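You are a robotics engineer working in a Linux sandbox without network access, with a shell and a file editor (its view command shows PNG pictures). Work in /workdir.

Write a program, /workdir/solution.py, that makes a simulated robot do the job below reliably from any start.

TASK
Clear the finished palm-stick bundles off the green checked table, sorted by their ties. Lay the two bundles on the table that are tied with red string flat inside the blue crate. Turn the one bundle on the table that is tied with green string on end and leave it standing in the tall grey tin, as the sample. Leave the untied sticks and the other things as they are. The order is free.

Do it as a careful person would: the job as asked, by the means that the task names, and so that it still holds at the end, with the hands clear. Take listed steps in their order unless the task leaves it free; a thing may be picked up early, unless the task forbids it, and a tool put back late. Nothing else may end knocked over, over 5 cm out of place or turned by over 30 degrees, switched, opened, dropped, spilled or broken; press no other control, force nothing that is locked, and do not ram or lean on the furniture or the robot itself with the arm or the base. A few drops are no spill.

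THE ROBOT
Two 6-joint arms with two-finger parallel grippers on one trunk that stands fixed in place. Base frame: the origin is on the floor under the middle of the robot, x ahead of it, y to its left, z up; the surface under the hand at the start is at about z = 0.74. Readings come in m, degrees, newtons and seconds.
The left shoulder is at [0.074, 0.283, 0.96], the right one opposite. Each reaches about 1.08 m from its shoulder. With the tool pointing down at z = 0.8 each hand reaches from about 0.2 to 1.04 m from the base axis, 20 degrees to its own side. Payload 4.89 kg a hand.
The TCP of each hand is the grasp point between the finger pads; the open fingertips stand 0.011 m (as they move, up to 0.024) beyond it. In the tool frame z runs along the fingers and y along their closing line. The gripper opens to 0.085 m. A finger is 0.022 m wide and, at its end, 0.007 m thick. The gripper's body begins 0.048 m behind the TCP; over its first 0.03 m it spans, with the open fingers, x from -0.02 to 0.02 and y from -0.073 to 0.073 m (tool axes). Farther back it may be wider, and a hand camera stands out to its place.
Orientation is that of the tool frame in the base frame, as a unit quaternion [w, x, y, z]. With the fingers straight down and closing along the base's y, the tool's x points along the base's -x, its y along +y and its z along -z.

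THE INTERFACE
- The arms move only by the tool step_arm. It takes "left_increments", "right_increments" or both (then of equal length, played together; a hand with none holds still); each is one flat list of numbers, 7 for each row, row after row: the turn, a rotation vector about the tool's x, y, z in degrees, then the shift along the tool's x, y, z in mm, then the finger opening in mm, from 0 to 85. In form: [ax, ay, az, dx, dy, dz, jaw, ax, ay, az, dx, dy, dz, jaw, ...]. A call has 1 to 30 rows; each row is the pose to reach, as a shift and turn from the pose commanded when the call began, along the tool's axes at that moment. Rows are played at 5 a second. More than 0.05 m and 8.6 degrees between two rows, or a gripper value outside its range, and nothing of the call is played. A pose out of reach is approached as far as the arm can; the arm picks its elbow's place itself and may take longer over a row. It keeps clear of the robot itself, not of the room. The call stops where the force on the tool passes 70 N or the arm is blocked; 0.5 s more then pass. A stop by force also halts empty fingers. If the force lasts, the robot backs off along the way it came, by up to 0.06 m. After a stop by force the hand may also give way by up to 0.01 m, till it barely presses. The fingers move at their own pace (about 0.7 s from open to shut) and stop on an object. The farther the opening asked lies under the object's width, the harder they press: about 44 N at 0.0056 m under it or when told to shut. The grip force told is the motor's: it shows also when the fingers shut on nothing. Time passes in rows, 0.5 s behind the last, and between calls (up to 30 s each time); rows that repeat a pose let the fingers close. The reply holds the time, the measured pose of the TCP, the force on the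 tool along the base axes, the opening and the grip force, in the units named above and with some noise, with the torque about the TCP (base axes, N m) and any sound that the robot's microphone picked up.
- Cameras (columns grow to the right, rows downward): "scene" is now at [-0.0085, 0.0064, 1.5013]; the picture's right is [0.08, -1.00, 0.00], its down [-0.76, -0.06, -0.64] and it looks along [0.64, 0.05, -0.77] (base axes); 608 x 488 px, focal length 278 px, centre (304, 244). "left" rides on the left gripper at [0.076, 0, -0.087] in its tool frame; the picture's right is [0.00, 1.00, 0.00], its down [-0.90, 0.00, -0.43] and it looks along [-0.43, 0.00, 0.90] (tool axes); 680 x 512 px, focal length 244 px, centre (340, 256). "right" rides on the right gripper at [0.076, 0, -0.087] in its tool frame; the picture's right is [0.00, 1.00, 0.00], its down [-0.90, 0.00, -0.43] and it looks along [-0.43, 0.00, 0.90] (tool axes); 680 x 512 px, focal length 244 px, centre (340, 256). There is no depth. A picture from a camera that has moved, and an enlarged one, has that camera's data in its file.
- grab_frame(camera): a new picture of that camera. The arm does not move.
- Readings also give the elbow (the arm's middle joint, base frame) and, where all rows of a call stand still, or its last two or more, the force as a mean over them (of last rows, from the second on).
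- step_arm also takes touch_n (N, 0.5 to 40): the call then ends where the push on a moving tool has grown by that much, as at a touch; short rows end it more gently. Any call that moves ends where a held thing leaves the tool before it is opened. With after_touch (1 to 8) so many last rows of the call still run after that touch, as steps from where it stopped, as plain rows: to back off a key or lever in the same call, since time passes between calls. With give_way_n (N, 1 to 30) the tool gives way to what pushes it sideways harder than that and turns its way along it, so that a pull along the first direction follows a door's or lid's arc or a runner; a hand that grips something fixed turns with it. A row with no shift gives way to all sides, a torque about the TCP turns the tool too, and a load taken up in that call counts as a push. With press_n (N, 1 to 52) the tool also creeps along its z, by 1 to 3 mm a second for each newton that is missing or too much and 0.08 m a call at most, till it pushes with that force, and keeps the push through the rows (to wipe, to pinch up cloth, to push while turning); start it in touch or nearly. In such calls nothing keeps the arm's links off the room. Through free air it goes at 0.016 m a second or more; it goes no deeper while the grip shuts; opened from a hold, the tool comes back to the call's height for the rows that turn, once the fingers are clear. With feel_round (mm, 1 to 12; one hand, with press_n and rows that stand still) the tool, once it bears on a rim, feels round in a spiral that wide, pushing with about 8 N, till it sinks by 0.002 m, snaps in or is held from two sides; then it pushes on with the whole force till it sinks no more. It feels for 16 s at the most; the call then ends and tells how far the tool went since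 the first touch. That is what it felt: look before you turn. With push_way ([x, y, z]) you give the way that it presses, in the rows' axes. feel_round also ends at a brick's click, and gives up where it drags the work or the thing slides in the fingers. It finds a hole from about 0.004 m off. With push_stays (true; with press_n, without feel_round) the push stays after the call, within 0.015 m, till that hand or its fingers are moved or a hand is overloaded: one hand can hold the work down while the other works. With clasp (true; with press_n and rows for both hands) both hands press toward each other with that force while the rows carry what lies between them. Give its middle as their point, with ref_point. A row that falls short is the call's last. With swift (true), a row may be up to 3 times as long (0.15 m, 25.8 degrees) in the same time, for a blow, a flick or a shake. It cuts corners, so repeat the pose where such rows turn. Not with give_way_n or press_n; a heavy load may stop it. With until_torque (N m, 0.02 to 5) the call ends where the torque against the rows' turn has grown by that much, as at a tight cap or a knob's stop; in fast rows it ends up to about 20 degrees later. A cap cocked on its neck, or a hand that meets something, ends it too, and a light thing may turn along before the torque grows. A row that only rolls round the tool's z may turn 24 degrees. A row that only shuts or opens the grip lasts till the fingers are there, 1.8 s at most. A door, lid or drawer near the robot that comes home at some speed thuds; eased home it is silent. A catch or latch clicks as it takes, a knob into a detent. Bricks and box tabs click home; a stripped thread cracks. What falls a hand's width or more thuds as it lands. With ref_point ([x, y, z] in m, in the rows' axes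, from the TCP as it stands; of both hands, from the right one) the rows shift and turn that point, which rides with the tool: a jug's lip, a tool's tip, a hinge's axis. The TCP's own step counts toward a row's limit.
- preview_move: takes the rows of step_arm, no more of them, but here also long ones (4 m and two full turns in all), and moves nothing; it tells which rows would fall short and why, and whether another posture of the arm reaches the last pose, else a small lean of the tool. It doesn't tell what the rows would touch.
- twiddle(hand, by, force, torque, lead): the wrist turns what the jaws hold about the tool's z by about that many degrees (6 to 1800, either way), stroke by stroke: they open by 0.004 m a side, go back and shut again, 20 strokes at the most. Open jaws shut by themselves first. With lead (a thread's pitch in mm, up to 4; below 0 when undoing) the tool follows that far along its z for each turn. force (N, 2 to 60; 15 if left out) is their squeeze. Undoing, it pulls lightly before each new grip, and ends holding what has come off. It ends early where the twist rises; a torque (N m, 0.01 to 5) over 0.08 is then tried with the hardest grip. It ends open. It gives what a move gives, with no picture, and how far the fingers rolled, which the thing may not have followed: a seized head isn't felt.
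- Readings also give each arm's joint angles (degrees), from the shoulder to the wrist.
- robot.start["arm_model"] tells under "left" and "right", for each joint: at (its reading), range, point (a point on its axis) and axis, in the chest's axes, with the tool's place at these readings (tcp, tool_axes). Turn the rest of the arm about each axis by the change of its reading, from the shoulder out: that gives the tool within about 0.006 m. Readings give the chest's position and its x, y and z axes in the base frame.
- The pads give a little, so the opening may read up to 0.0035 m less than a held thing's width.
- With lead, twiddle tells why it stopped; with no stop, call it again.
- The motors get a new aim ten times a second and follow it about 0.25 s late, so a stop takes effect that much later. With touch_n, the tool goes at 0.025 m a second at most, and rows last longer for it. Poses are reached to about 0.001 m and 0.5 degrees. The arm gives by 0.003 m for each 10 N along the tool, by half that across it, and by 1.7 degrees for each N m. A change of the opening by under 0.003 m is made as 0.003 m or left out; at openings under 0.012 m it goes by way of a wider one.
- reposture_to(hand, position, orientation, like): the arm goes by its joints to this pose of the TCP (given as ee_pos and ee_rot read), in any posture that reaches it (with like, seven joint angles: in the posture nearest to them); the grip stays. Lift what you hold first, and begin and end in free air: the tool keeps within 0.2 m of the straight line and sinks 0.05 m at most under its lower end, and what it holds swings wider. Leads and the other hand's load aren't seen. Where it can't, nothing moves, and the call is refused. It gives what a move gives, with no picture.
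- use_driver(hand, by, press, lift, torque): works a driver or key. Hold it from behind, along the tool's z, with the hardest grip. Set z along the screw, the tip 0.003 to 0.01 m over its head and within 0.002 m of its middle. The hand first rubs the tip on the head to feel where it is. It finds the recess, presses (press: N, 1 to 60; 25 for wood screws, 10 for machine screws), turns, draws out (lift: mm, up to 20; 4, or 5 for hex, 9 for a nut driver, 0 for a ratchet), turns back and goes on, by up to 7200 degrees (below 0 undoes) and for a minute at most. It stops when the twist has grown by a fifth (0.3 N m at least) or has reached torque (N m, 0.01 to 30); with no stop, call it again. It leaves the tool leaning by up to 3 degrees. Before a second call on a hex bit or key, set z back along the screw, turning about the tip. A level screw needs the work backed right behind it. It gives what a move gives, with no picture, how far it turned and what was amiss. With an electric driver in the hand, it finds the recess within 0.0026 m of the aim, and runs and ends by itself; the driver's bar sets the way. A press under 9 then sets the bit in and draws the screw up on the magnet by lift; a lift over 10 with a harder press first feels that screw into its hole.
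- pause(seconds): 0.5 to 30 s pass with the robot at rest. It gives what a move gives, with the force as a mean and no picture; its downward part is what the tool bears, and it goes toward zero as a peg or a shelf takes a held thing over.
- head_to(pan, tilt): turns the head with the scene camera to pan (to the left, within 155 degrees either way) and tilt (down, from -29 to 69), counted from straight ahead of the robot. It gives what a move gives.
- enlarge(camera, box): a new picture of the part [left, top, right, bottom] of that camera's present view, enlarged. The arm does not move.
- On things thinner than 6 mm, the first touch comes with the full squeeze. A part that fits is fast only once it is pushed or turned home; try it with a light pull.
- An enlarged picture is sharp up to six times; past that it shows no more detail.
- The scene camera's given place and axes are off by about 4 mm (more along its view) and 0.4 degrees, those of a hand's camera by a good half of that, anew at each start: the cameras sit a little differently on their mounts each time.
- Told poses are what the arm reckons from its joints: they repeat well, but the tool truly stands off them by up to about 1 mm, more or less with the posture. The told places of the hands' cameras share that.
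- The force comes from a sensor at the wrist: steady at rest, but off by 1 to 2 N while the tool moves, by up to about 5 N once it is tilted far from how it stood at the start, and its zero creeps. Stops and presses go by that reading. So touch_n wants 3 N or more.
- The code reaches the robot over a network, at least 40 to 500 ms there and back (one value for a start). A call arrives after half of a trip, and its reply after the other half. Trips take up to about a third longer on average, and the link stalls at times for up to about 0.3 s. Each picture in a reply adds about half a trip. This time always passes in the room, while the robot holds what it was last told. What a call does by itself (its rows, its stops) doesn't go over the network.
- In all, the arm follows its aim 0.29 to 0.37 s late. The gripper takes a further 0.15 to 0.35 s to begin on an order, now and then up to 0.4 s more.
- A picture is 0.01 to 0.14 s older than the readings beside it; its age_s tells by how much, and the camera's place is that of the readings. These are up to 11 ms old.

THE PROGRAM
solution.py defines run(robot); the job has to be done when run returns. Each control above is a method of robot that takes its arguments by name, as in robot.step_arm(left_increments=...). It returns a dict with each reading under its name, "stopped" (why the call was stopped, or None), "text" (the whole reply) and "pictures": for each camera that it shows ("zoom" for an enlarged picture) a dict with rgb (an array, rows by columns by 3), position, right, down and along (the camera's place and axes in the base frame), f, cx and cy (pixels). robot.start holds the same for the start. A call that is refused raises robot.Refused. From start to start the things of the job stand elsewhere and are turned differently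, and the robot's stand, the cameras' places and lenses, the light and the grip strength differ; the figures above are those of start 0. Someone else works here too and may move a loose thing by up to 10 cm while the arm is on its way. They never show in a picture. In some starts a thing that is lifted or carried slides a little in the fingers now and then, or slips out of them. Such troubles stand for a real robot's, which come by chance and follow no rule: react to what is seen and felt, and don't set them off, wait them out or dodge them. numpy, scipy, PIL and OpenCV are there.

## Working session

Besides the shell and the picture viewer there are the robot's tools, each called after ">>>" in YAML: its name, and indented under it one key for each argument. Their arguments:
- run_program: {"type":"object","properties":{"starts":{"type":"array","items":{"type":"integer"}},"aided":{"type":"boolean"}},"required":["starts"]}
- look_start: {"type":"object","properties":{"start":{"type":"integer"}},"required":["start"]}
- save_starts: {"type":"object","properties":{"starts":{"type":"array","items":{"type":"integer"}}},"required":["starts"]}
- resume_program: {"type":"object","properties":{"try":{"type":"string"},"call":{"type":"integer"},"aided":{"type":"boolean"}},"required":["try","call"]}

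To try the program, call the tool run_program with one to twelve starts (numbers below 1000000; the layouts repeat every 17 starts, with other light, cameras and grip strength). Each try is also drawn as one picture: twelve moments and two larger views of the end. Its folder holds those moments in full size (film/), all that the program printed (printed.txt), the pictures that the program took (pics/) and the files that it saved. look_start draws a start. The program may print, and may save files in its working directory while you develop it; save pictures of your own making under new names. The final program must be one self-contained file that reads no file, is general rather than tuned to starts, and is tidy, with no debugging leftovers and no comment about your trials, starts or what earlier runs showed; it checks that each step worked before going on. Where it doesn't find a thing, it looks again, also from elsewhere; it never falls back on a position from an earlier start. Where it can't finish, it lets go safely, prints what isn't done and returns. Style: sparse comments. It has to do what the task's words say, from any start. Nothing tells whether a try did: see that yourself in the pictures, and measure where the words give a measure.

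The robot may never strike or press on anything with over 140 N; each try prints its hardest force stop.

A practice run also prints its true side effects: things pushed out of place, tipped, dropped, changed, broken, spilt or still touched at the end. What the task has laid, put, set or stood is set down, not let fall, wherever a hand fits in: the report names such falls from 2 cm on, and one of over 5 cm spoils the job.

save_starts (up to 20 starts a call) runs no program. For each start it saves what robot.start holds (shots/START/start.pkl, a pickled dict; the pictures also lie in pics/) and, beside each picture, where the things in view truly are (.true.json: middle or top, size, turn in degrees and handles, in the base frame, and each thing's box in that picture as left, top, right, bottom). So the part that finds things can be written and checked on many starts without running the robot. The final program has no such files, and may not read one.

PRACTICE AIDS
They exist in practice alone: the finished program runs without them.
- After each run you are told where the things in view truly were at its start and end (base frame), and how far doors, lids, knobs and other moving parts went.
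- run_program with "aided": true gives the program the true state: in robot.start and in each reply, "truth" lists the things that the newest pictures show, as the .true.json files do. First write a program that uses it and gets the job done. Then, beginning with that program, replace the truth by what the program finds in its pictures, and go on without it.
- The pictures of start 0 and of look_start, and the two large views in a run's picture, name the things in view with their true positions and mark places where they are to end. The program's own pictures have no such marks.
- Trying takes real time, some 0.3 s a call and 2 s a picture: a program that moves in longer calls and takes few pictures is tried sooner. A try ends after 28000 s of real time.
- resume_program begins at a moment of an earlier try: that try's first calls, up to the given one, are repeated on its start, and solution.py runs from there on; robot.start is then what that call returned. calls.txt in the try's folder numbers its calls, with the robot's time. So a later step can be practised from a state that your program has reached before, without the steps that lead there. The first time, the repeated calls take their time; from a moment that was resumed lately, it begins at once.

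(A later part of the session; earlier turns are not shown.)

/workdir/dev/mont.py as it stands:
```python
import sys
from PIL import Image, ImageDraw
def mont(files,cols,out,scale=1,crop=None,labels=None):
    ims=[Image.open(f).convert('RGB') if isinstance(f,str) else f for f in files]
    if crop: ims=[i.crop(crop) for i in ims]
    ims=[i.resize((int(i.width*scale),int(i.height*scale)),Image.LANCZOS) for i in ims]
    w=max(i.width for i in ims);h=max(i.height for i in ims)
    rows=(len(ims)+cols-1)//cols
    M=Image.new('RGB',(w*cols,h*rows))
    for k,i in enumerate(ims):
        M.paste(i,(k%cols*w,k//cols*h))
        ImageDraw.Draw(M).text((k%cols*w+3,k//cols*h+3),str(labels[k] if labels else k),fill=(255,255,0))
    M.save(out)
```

View /workdir/dev/ends018.png

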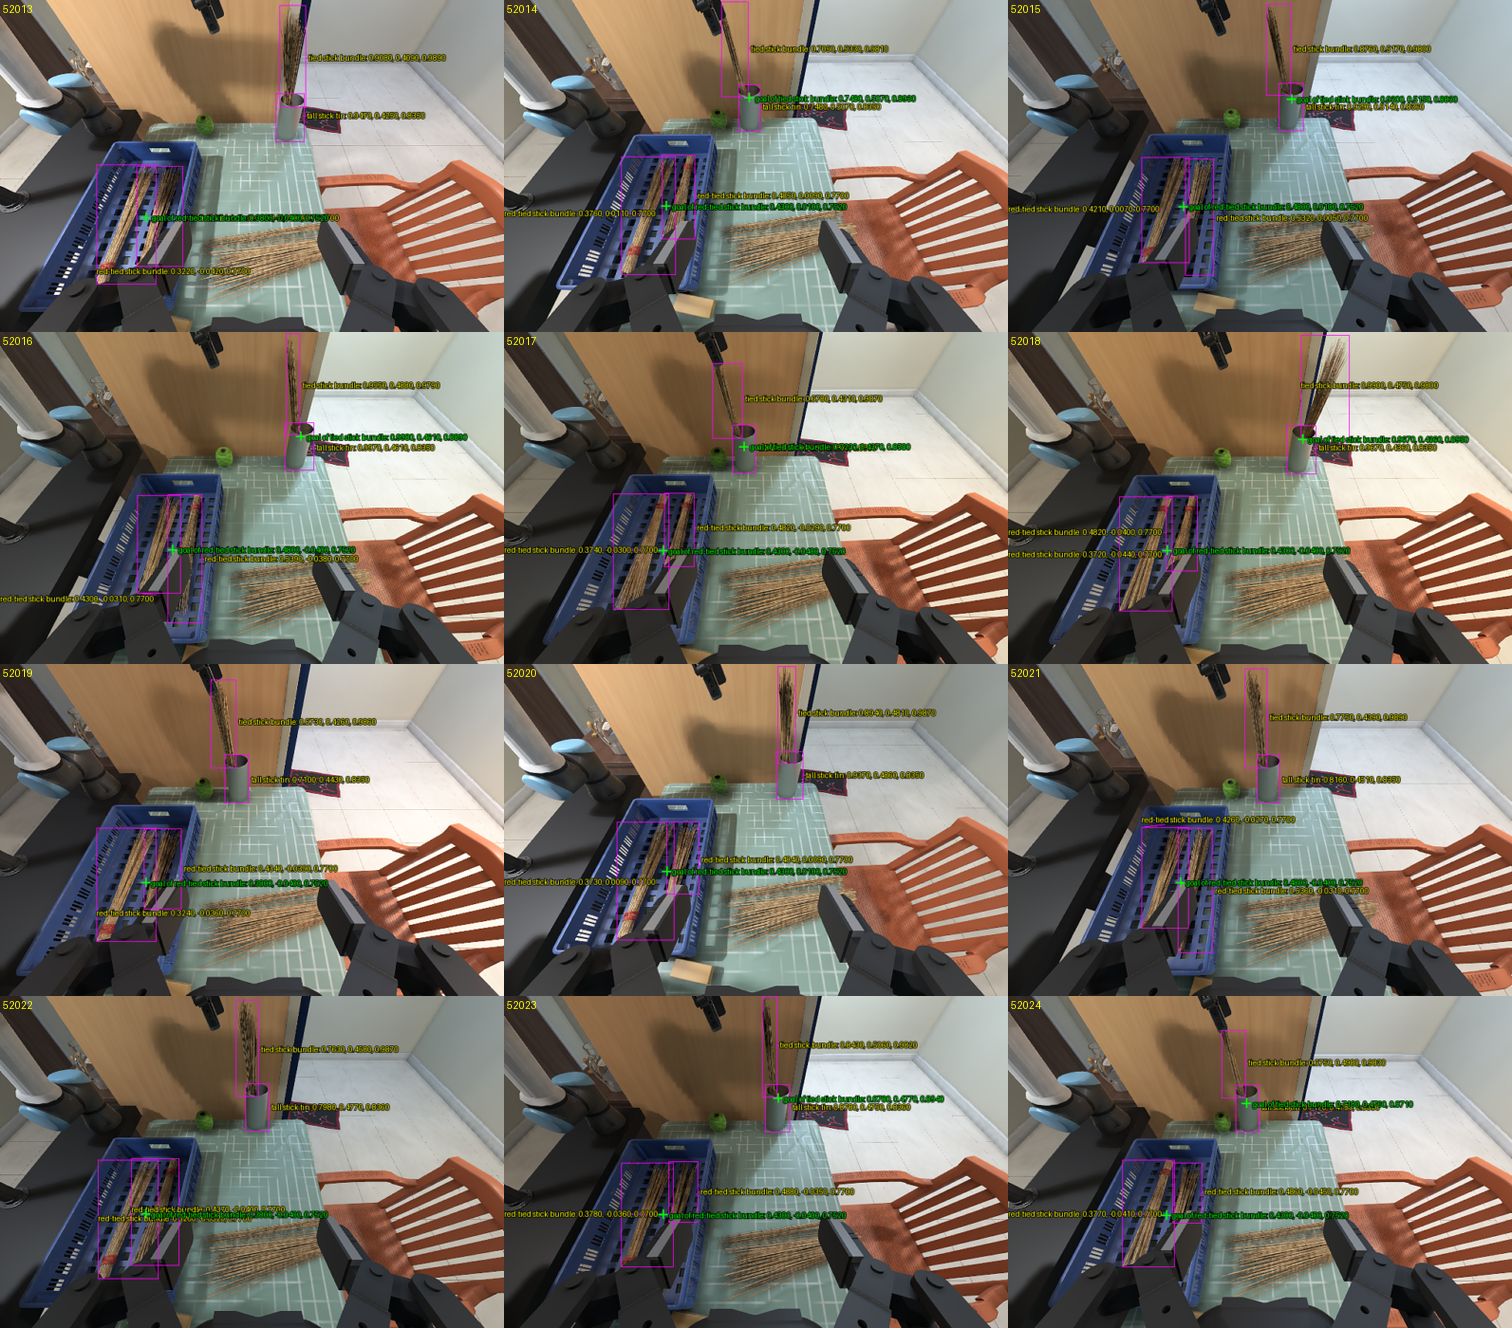

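>>> run_program:
  starts: [52025,52026,52027,52028,52029,731005,731006,731007,731008,731009,904321,987654]
  aided: false

```text
start 52025: the program ran to its end; ended at 196 s after 107 calls; force stops 0; side effects: none; picture: runs/019_start52025/film.png
truly, at the start (base frame, m): red-tied stick bundle middle [0.906, 0.18, 0.758], turned 90.0 degrees; crate top [0.468, 0.044, 0.752], turned -90.0 degrees; red-tied stick bundle middle [0.906, 0.31, 0.758], turned 90.0 degrees; tied stick bundle middle [0.924, 0.025, 0.759], turned 99.0 degrees; tall stick tin middle [0.788, 0.444, 0.835], turned -161.0 degrees; green raffia roll middle [0.635, 0.455, 0.78], turned 90.0 degrees
truly, at the end (base frame, m): red-tied stick bundle middle [0.415, 0.046, 0.77], turned 0.0 degrees; crate top [0.468, 0.044, 0.752], turned -91.0 degrees; red-tied stick bundle middle [0.526, 0.043, 0.77], turned 0.0 degrees; tied stick bundle middle [0.809, 0.484, 0.98], turned -46.0 degrees; tall stick tin middle [0.788, 0.444, 0.835], turned -161.0 degrees
Done: red ties in the crate, green tie in the tin.

start 52026: the program ran to its end; ended at 207 s after 107 calls; force stops 0; side effects: none; picture: runs/019_start52026/film.png
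truly, at the start (base frame, m): red-tied stick bundle middle [0.856, 0.18, 0.758], turned 90.0 degrees; crate top [0.43, -0.04, 0.752], turned 90.0 degrees; red-tied stick bundle middle [0.784, 0.324, 0.758], turned 93.0 degrees; tied stick bundle middle [0.874, 0.025, 0.759], turned 99.0 degrees; tall stick tin middle [0.847, 0.478, 0.836], turned 8.0 degrees; green raffia roll middle [0.585, 0.455, 0.78], turned 90.0 degrees
truly, at the end (base frame, m): red-tied stick bundle middle [0.374, -0.04, 0.77], turned -1.0 degrees; crate top [0.43, -0.04, 0.752], turned 90.0 degrees; red-tied stick bundle middle [0.485, -0.04, 0.77], turned -180.0 degrees; tied stick bundle middle [0.799, 0.466, 0.98], turned -65.0 degrees; tall stick tin middle [0.846, 0.478, 0.836], turned 8.0 degrees
Done: red ties in the crate, green tie in the tin.

start 52027: the program ran to its end; ended at 224 s after 108 calls; force stops 0; side effects: none; picture: runs/019_start52027/film.png
truly, at the start (base frame, m): red-tied stick bundle middle [0.906, 0.18, 0.758], turned 90.0 degrees; crate top [0.48, -0.04, 0.752], turned 90.0 degrees; red-tied stick bundle middle [0.906, 0.31, 0.758], turned 90.0 degrees; tied stick bundle middle [0.924, 0.026, 0.759], turned 99.0 degrees; tall stick tin middle [0.902, 0.474, 0.836], turned 16.0 degrees; bundle crate middle [0.48, -0.04, 0.8], turned 90.0 degrees
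truly, at the end (base frame, m): red-tied stick bundle middle [0.424, -0.047, 0.77], turned 0.0 degrees; crate top [0.48, -0.04, 0.752], turned 90.0 degrees; red-tied stick bundle middle [0.533, -0.037, 0.77], turned -180.0 degrees; tied stick bundle middle [0.857, 0.467, 0.985], turned -46.0 degrees; tall stick tin middle [0.901, 0.474, 0.836], turned 16.0 degrees
Done: red ties in the crate, green tie in the tin.

start 52028: the program ran to its end; ended at 244 s after 108 calls; force stops 0; side effects: none; picture: runs/019_start52028/film.png
truly, at the start (base frame, m): red-tied stick bundle middle [0.856, 0.23, 0.758], turned 90.0 degrees; crate top [0.43, 0.01, 0.752], turned 90.0 degrees; red-tied stick bundle middle [0.856, 0.36, 0.758], turned 90.0 degrees; tied stick bundle middle [0.874, 0.075, 0.759], turned 99.0 degrees; tall stick tin middle [0.748, 0.497, 0.835], turned 59.0 degrees; bundle crate middle [0.43, 0.01, 0.8], turned 90.0 degrees
truly, at the end (base frame, m): red-tied stick bundle middle [0.378, 0.012, 0.77], turned 1.0 degrees; crate top [0.43, 0.01, 0.752], turned 90.0 degrees; red-tied stick bundle middle [0.487, 0.01, 0.77], turned -180.0 degrees; tied stick bundle middle [0.697, 0.501, 0.981], turned -73.0 degrees; tall stick tin middle [0.748, 0.497, 0.835], turned 59.0 degrees
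Done: red ties in the crate, green tie in the tin.

start 52029: the program ran to its end; ended at 197 s after 106 calls; force stops 0; side effects: none; picture: runs/019_start52029/film.png
truly, at the start (base frame, m): red-tied stick bundle middle [0.806, 0.18, 0.758], turned 90.0 degrees; crate top [0.38, -0.04, 0.752], turned 90.0 degrees; red-tied stick bundle middle [0.806, 0.31, 0.758], turned 90.0 degrees; tied stick bundle middle [0.824, 0.025, 0.759], turned 99.0 degrees; tall stick tin middle [0.985, 0.457, 0.835], turned 112.0 degrees; green raffia roll middle [0.535, 0.455, 0.78], turned 90.0 degrees; bundle crate middle [0.38, -0.04, 0.8], turned 90.0 degrees
truly, at the end (base frame, m): red-tied stick bundle middle [0.33, -0.036, 0.77], turned 1.0 degrees; crate top [0.38, -0.04, 0.752], turned 90.0 degrees; red-tied stick bundle middle [0.439, -0.037, 0.77], turned 0.0 degrees; tied stick bundle middle [1.01, 0.495, 0.98], turned -53.0 degrees; tall stick tin middle [0.985, 0.457, 0.835], turned 112.0 degrees
Done: red ties in the crate, green tie in the tin.

start 731005: the program ran to its end; ended at 212 s after 106 calls; force stops 0; side effects: none; picture: runs/019_start731005/film.png
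truly, at the start (base frame, m): red-tied stick bundle middle [0.906, 0.18, 0.758], turned 90.0 degrees; crate top [0.468, 0.044, 0.752], turned -90.0 degrees; red-tied stick bundle middle [0.906, 0.31, 0.758], turned 90.0 degrees; tied stick bundle middle [0.924, 0.025, 0.759], turned 99.0 degrees; tall stick tin middle [0.788, 0.444, 0.835], turned -161.0 degrees; bundle crate middle [0.468, 0.044, 0.8], turned -90.0 degrees
truly, at the end (base frame, m): red-tied stick bundle middle [0.414, 0.049, 0.77], turned 0.0 degrees; crate top [0.468, 0.044, 0.752], turned -91.0 degrees; red-tied stick bundle middle [0.523, 0.045, 0.77], turned -1.0 degrees; tied stick bundle middle [0.743, 0.456, 0.983], turned -84.0 degrees; tall stick tin middle [0.788, 0.444, 0.835], turned -161.0 degrees
Done: red ties in the crate, green tie in the tin.

start 731006: the program ran to its end; ended at 201 s after 105 calls; force stops 0; side effects: none; picture: runs/019_start731006/film.png
truly, at the start (base frame, m): red-tied stick bundle middle [0.856, 0.18, 0.758], turned 90.0 degrees; crate top [0.43, -0.04, 0.752], turned 90.0 degrees; red-tied stick bundle middle [0.784, 0.324, 0.758], turned 93.0 degrees; tied stick bundle middle [0.874, 0.025, 0.759], turned 99.0 degrees; tall stick tin middle [0.847, 0.478, 0.836], turned 8.0 degrees; green raffia roll middle [0.585, 0.455, 0.78], turned 90.0 degrees; bundle crate middle [0.43, -0.04, 0.8], turned 90.0 degrees
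truly, at the end (base frame, m): red-tied stick bundle middle [0.379, -0.033, 0.77], turned 1.0 degrees; crate top [0.43, -0.04, 0.752], turned 90.0 degrees; red-tied stick bundle middle [0.488, -0.032, 0.77], turned 0.0 degrees; tied stick bundle middle [0.802, 0.473, 0.985], turned -64.0 degrees; tall stick tin middle [0.847, 0.478, 0.836], turned 8.0 degrees
Done: red ties in the crate, green tie in the tin.

start 731007: the program ran to its end; ended at 203 s after 105 calls; force stops 0; side effects: none; picture: runs/019_start731007/film.png
truly, at the start (base frame, m): red-tied stick bundle middle [0.906, 0.18, 0.758], turned 90.0 degrees; crate top [0.48, -0.04, 0.752], turned 90.0 degrees; red-tied stick bundle middle [0.906, 0.31, 0.758], turned 90.0 degrees; tied stick bundle middle [0.924, 0.025, 0.759], turned 99.0 degrees; tall stick tin middle [0.902, 0.473, 0.836], turned 16.0 degrees
truly, at the end (base frame, m): red-tied stick bundle middle [0.425, -0.039, 0.77], turned -1.0 degrees; crate top [0.48, -0.04, 0.752], turned 90.0 degrees; red-tied stick bundle middle [0.536, -0.041, 0.77], turned 0.0 degrees; tied stick bundle middle [0.87, 0.506, 0.982], turned -80.0 degrees; tall stick tin middle [0.902, 0.473, 0.836], turned 16.0 degrees
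Done: red ties in the crate, green tie in the tin.

start 731008: the program ran to its end; ended at 237 s after 106 calls; force stops 0; side effects: none; picture: runs/019_start731008/film.png
truly, at the start (base frame, m): red-tied stick bundle middle [0.856, 0.23, 0.758], turned 90.0 degrees; crate top [0.43, 0.01, 0.752], turned 90.0 degrees; red-tied stick bundle middle [0.856, 0.36, 0.758], turned 90.0 degrees; tied stick bundle middle [0.874, 0.075, 0.759], turned 99.0 degrees; tall stick tin middle [0.748, 0.497, 0.835], turned 59.0 degrees; bundle crate middle [0.43, 0.01, 0.8], turned 90.0 degrees
truly, at the end (base frame, m): red-tied stick bundle middle [0.377, 0.013, 0.77], turned 0.0 degrees; crate top [0.43, 0.01, 0.752], turned 90.0 degrees; red-tied stick bundle middle [0.487, 0.013, 0.77], turned 0.0 degrees; tied stick bundle middle [0.704, 0.492, 0.984], turned -65.0 degrees; tall stick tin middle [0.748, 0.497, 0.835], turned 59.0 degrees
Done: red ties in the crate, green tie in the tin.

start 731009: the program ran to its end; ended at 195 s after 108 calls; force stops 0; side effects: none; picture: runs/019_start731009/film.png
truly, at the start (base frame, m): red-tied stick bundle middle [0.806, 0.18, 0.758], turned 90.0 degrees; crate top [0.38, -0.04, 0.752], turned 90.0 degrees; red-tied stick bundle middle [0.806, 0.31, 0.758], turned 90.0 degrees; tied stick bundle middle [0.824, 0.025, 0.759], turned 99.0 degrees; tall stick tin middle [0.985, 0.457, 0.835], turned 112.0 degrees; green raffia roll middle [0.535, 0.455, 0.78], turned 90.0 degrees
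truly, at the end (base frame, m): red-tied stick bundle middle [0.326, -0.04, 0.77], turned 179.0 degrees; crate top [0.38, -0.04, 0.752], turned 90.0 degrees; red-tied stick bundle middle [0.436, -0.04, 0.77], turned 0.0 degrees; tied stick bundle middle [0.946, 0.439, 0.989], turned -43.0 degrees; tall stick tin middle [0.985, 0.457, 0.835], turned 112.0 degrees
Done: red ties in the crate, green tie in the tin.

start 904321: the program ran to its end; ended at 200 s after 108 calls; force stops 0; side effects: none; picture: runs/019_start904321/film.png
truly, at the start (base frame, m): red-tied stick bundle middle [0.856, 0.18, 0.758], turned 90.0 degrees; crate top [0.43, -0.04, 0.752], turned 90.0 degrees; red-tied stick bundle middle [0.784, 0.324, 0.758], turned 93.0 degrees; tied stick bundle middle [0.874, 0.025, 0.759], turned 99.0 degrees; tall stick tin middle [0.847, 0.478, 0.836], turned 8.0 degrees; green raffia roll middle [0.585, 0.455, 0.78], turned 90.0 degrees; bundle crate middle [0.43, -0.04, 0.8], turned 90.0 degrees
truly, at the end (base frame, m): red-tied stick bundle middle [0.376, -0.042, 0.77], turned -179.0 degrees; crate top [0.43, -0.04, 0.752], turned 90.0 degrees; red-tied stick bundle middle [0.486, -0.04, 0.77], turned -180.0 degrees; tied stick bundle middle [0.808, 0.461, 0.989], turned -46.0 degrees; tall stick tin middle [0.847, 0.478, 0.836], turned 8.0 degrees
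Done: red ties in the crate, green tie in the tin.

start 987654: the program ran to its end; ended at 191 s after 109 calls; force stops 0; side effects: none; picture: runs/019_start987654/film.png
truly, at the start (base frame, m): red-tied stick bundle middle [0.906, 0.18, 0.758], turned 90.0 degrees; crate top [0.468, 0.044, 0.752], turned -90.0 degrees; red-tied stick bundle middle [0.906, 0.31, 0.758], turned 90.0 degrees; tied stick bundle middle [0.924, 0.025, 0.759], turned 99.0 degrees; tall stick tin middle [0.788, 0.444, 0.835], turned -161.0 degrees; bundle crate middle [0.468, 0.044, 0.8], turned -90.0 degrees
truly, at the end (base frame, m): red-tied stick bundle middle [0.415, 0.051, 0.77], turned 0.0 degrees; crate top [0.468, 0.044, 0.752], turned -91.0 degrees; red-tied stick bundle middle [0.525, 0.045, 0.77], turned -180.0 degrees; tied stick bundle middle [0.763, 0.488, 0.98], turned -115.0 degrees; tall stick tin middle [0.788, 0.444, 0.835], turned -161.0 degrees
Done: red ties in the crate, green tie in the tin.
```

```bash
cd /workdir; python3 - <<'EOF'
import sys,glob; sys.path.insert(0,'dev')
from mont import mont
from PIL import Image
ds=sorted(glob.glob('runs/019_*'))
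ims=[Image.open(d+'/film.png').convert('RGB').crop((694,600,1225,950)) for d in ds]
mont(ims,4,'dev/ends019.png',0.7,labels=[d.split('start')[1] for d in ds])
EOF
cmp solution.py dev/core.py && echo "hook-free"; cat runs/019_*/printed.txt | sort | uniq -c; grep -n "open(\|imwrite\|truth\|pickle\|print(" solution.py; grep -n "#" solution.py; wc -l solution.py
```

```text
hook-free
     12 Done: red ties in the crate, green tie in the tin.
961:                print("Setback:", trouble)
967:            print("Setback:", trouble)
974:    print("Not done: " + "; ".join(undone) if undone else "Done: red ties in the crate, green tie in the tin.")
79:# ---------------------------------------------------------------- seeing
370:# ---------------------------------------------------------------- moving
536:# ---------------------------------------------------------------- the job
577:    # ---- looking
672:    # ---- planning
766:    # ---- handling
901:    # ---- the order of work
974 solution.py
```

View /workdir/dev/ends019.png

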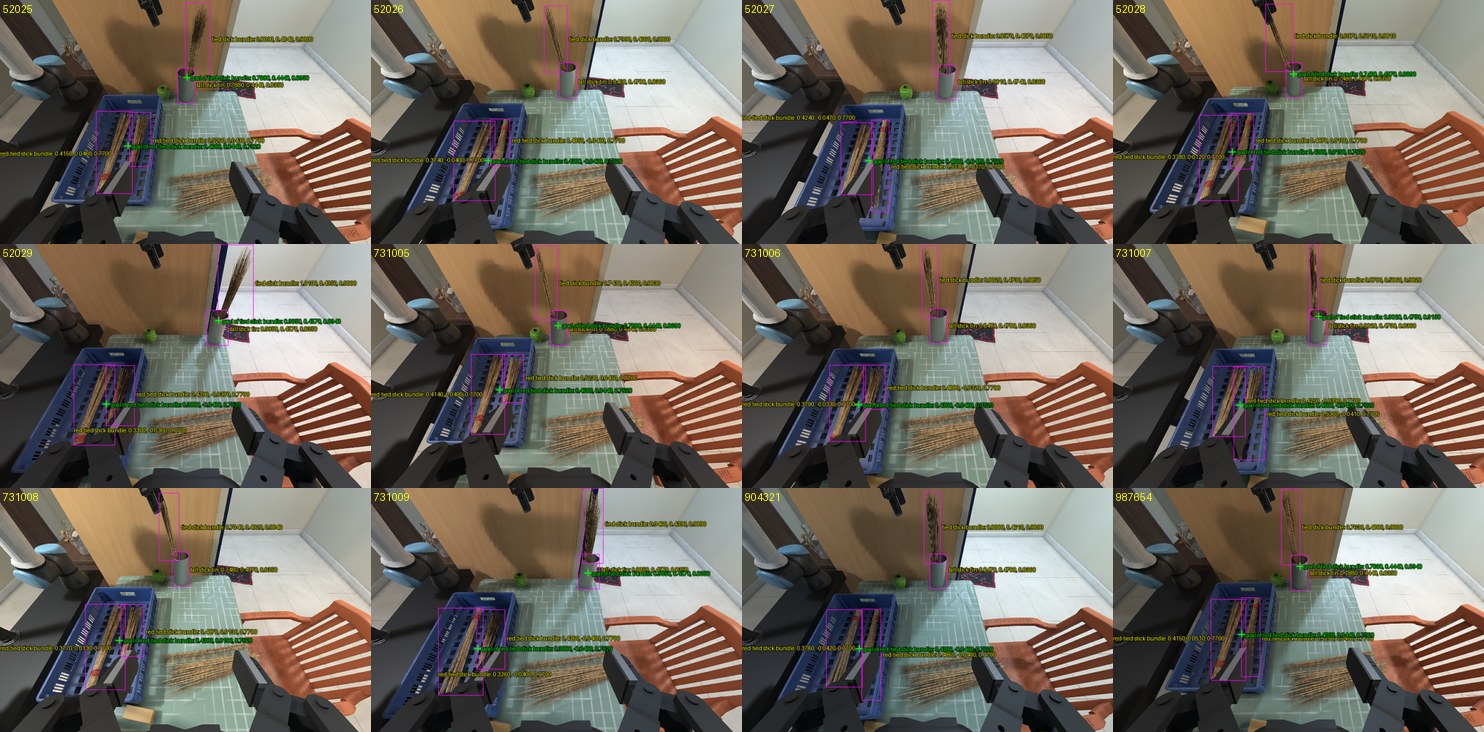

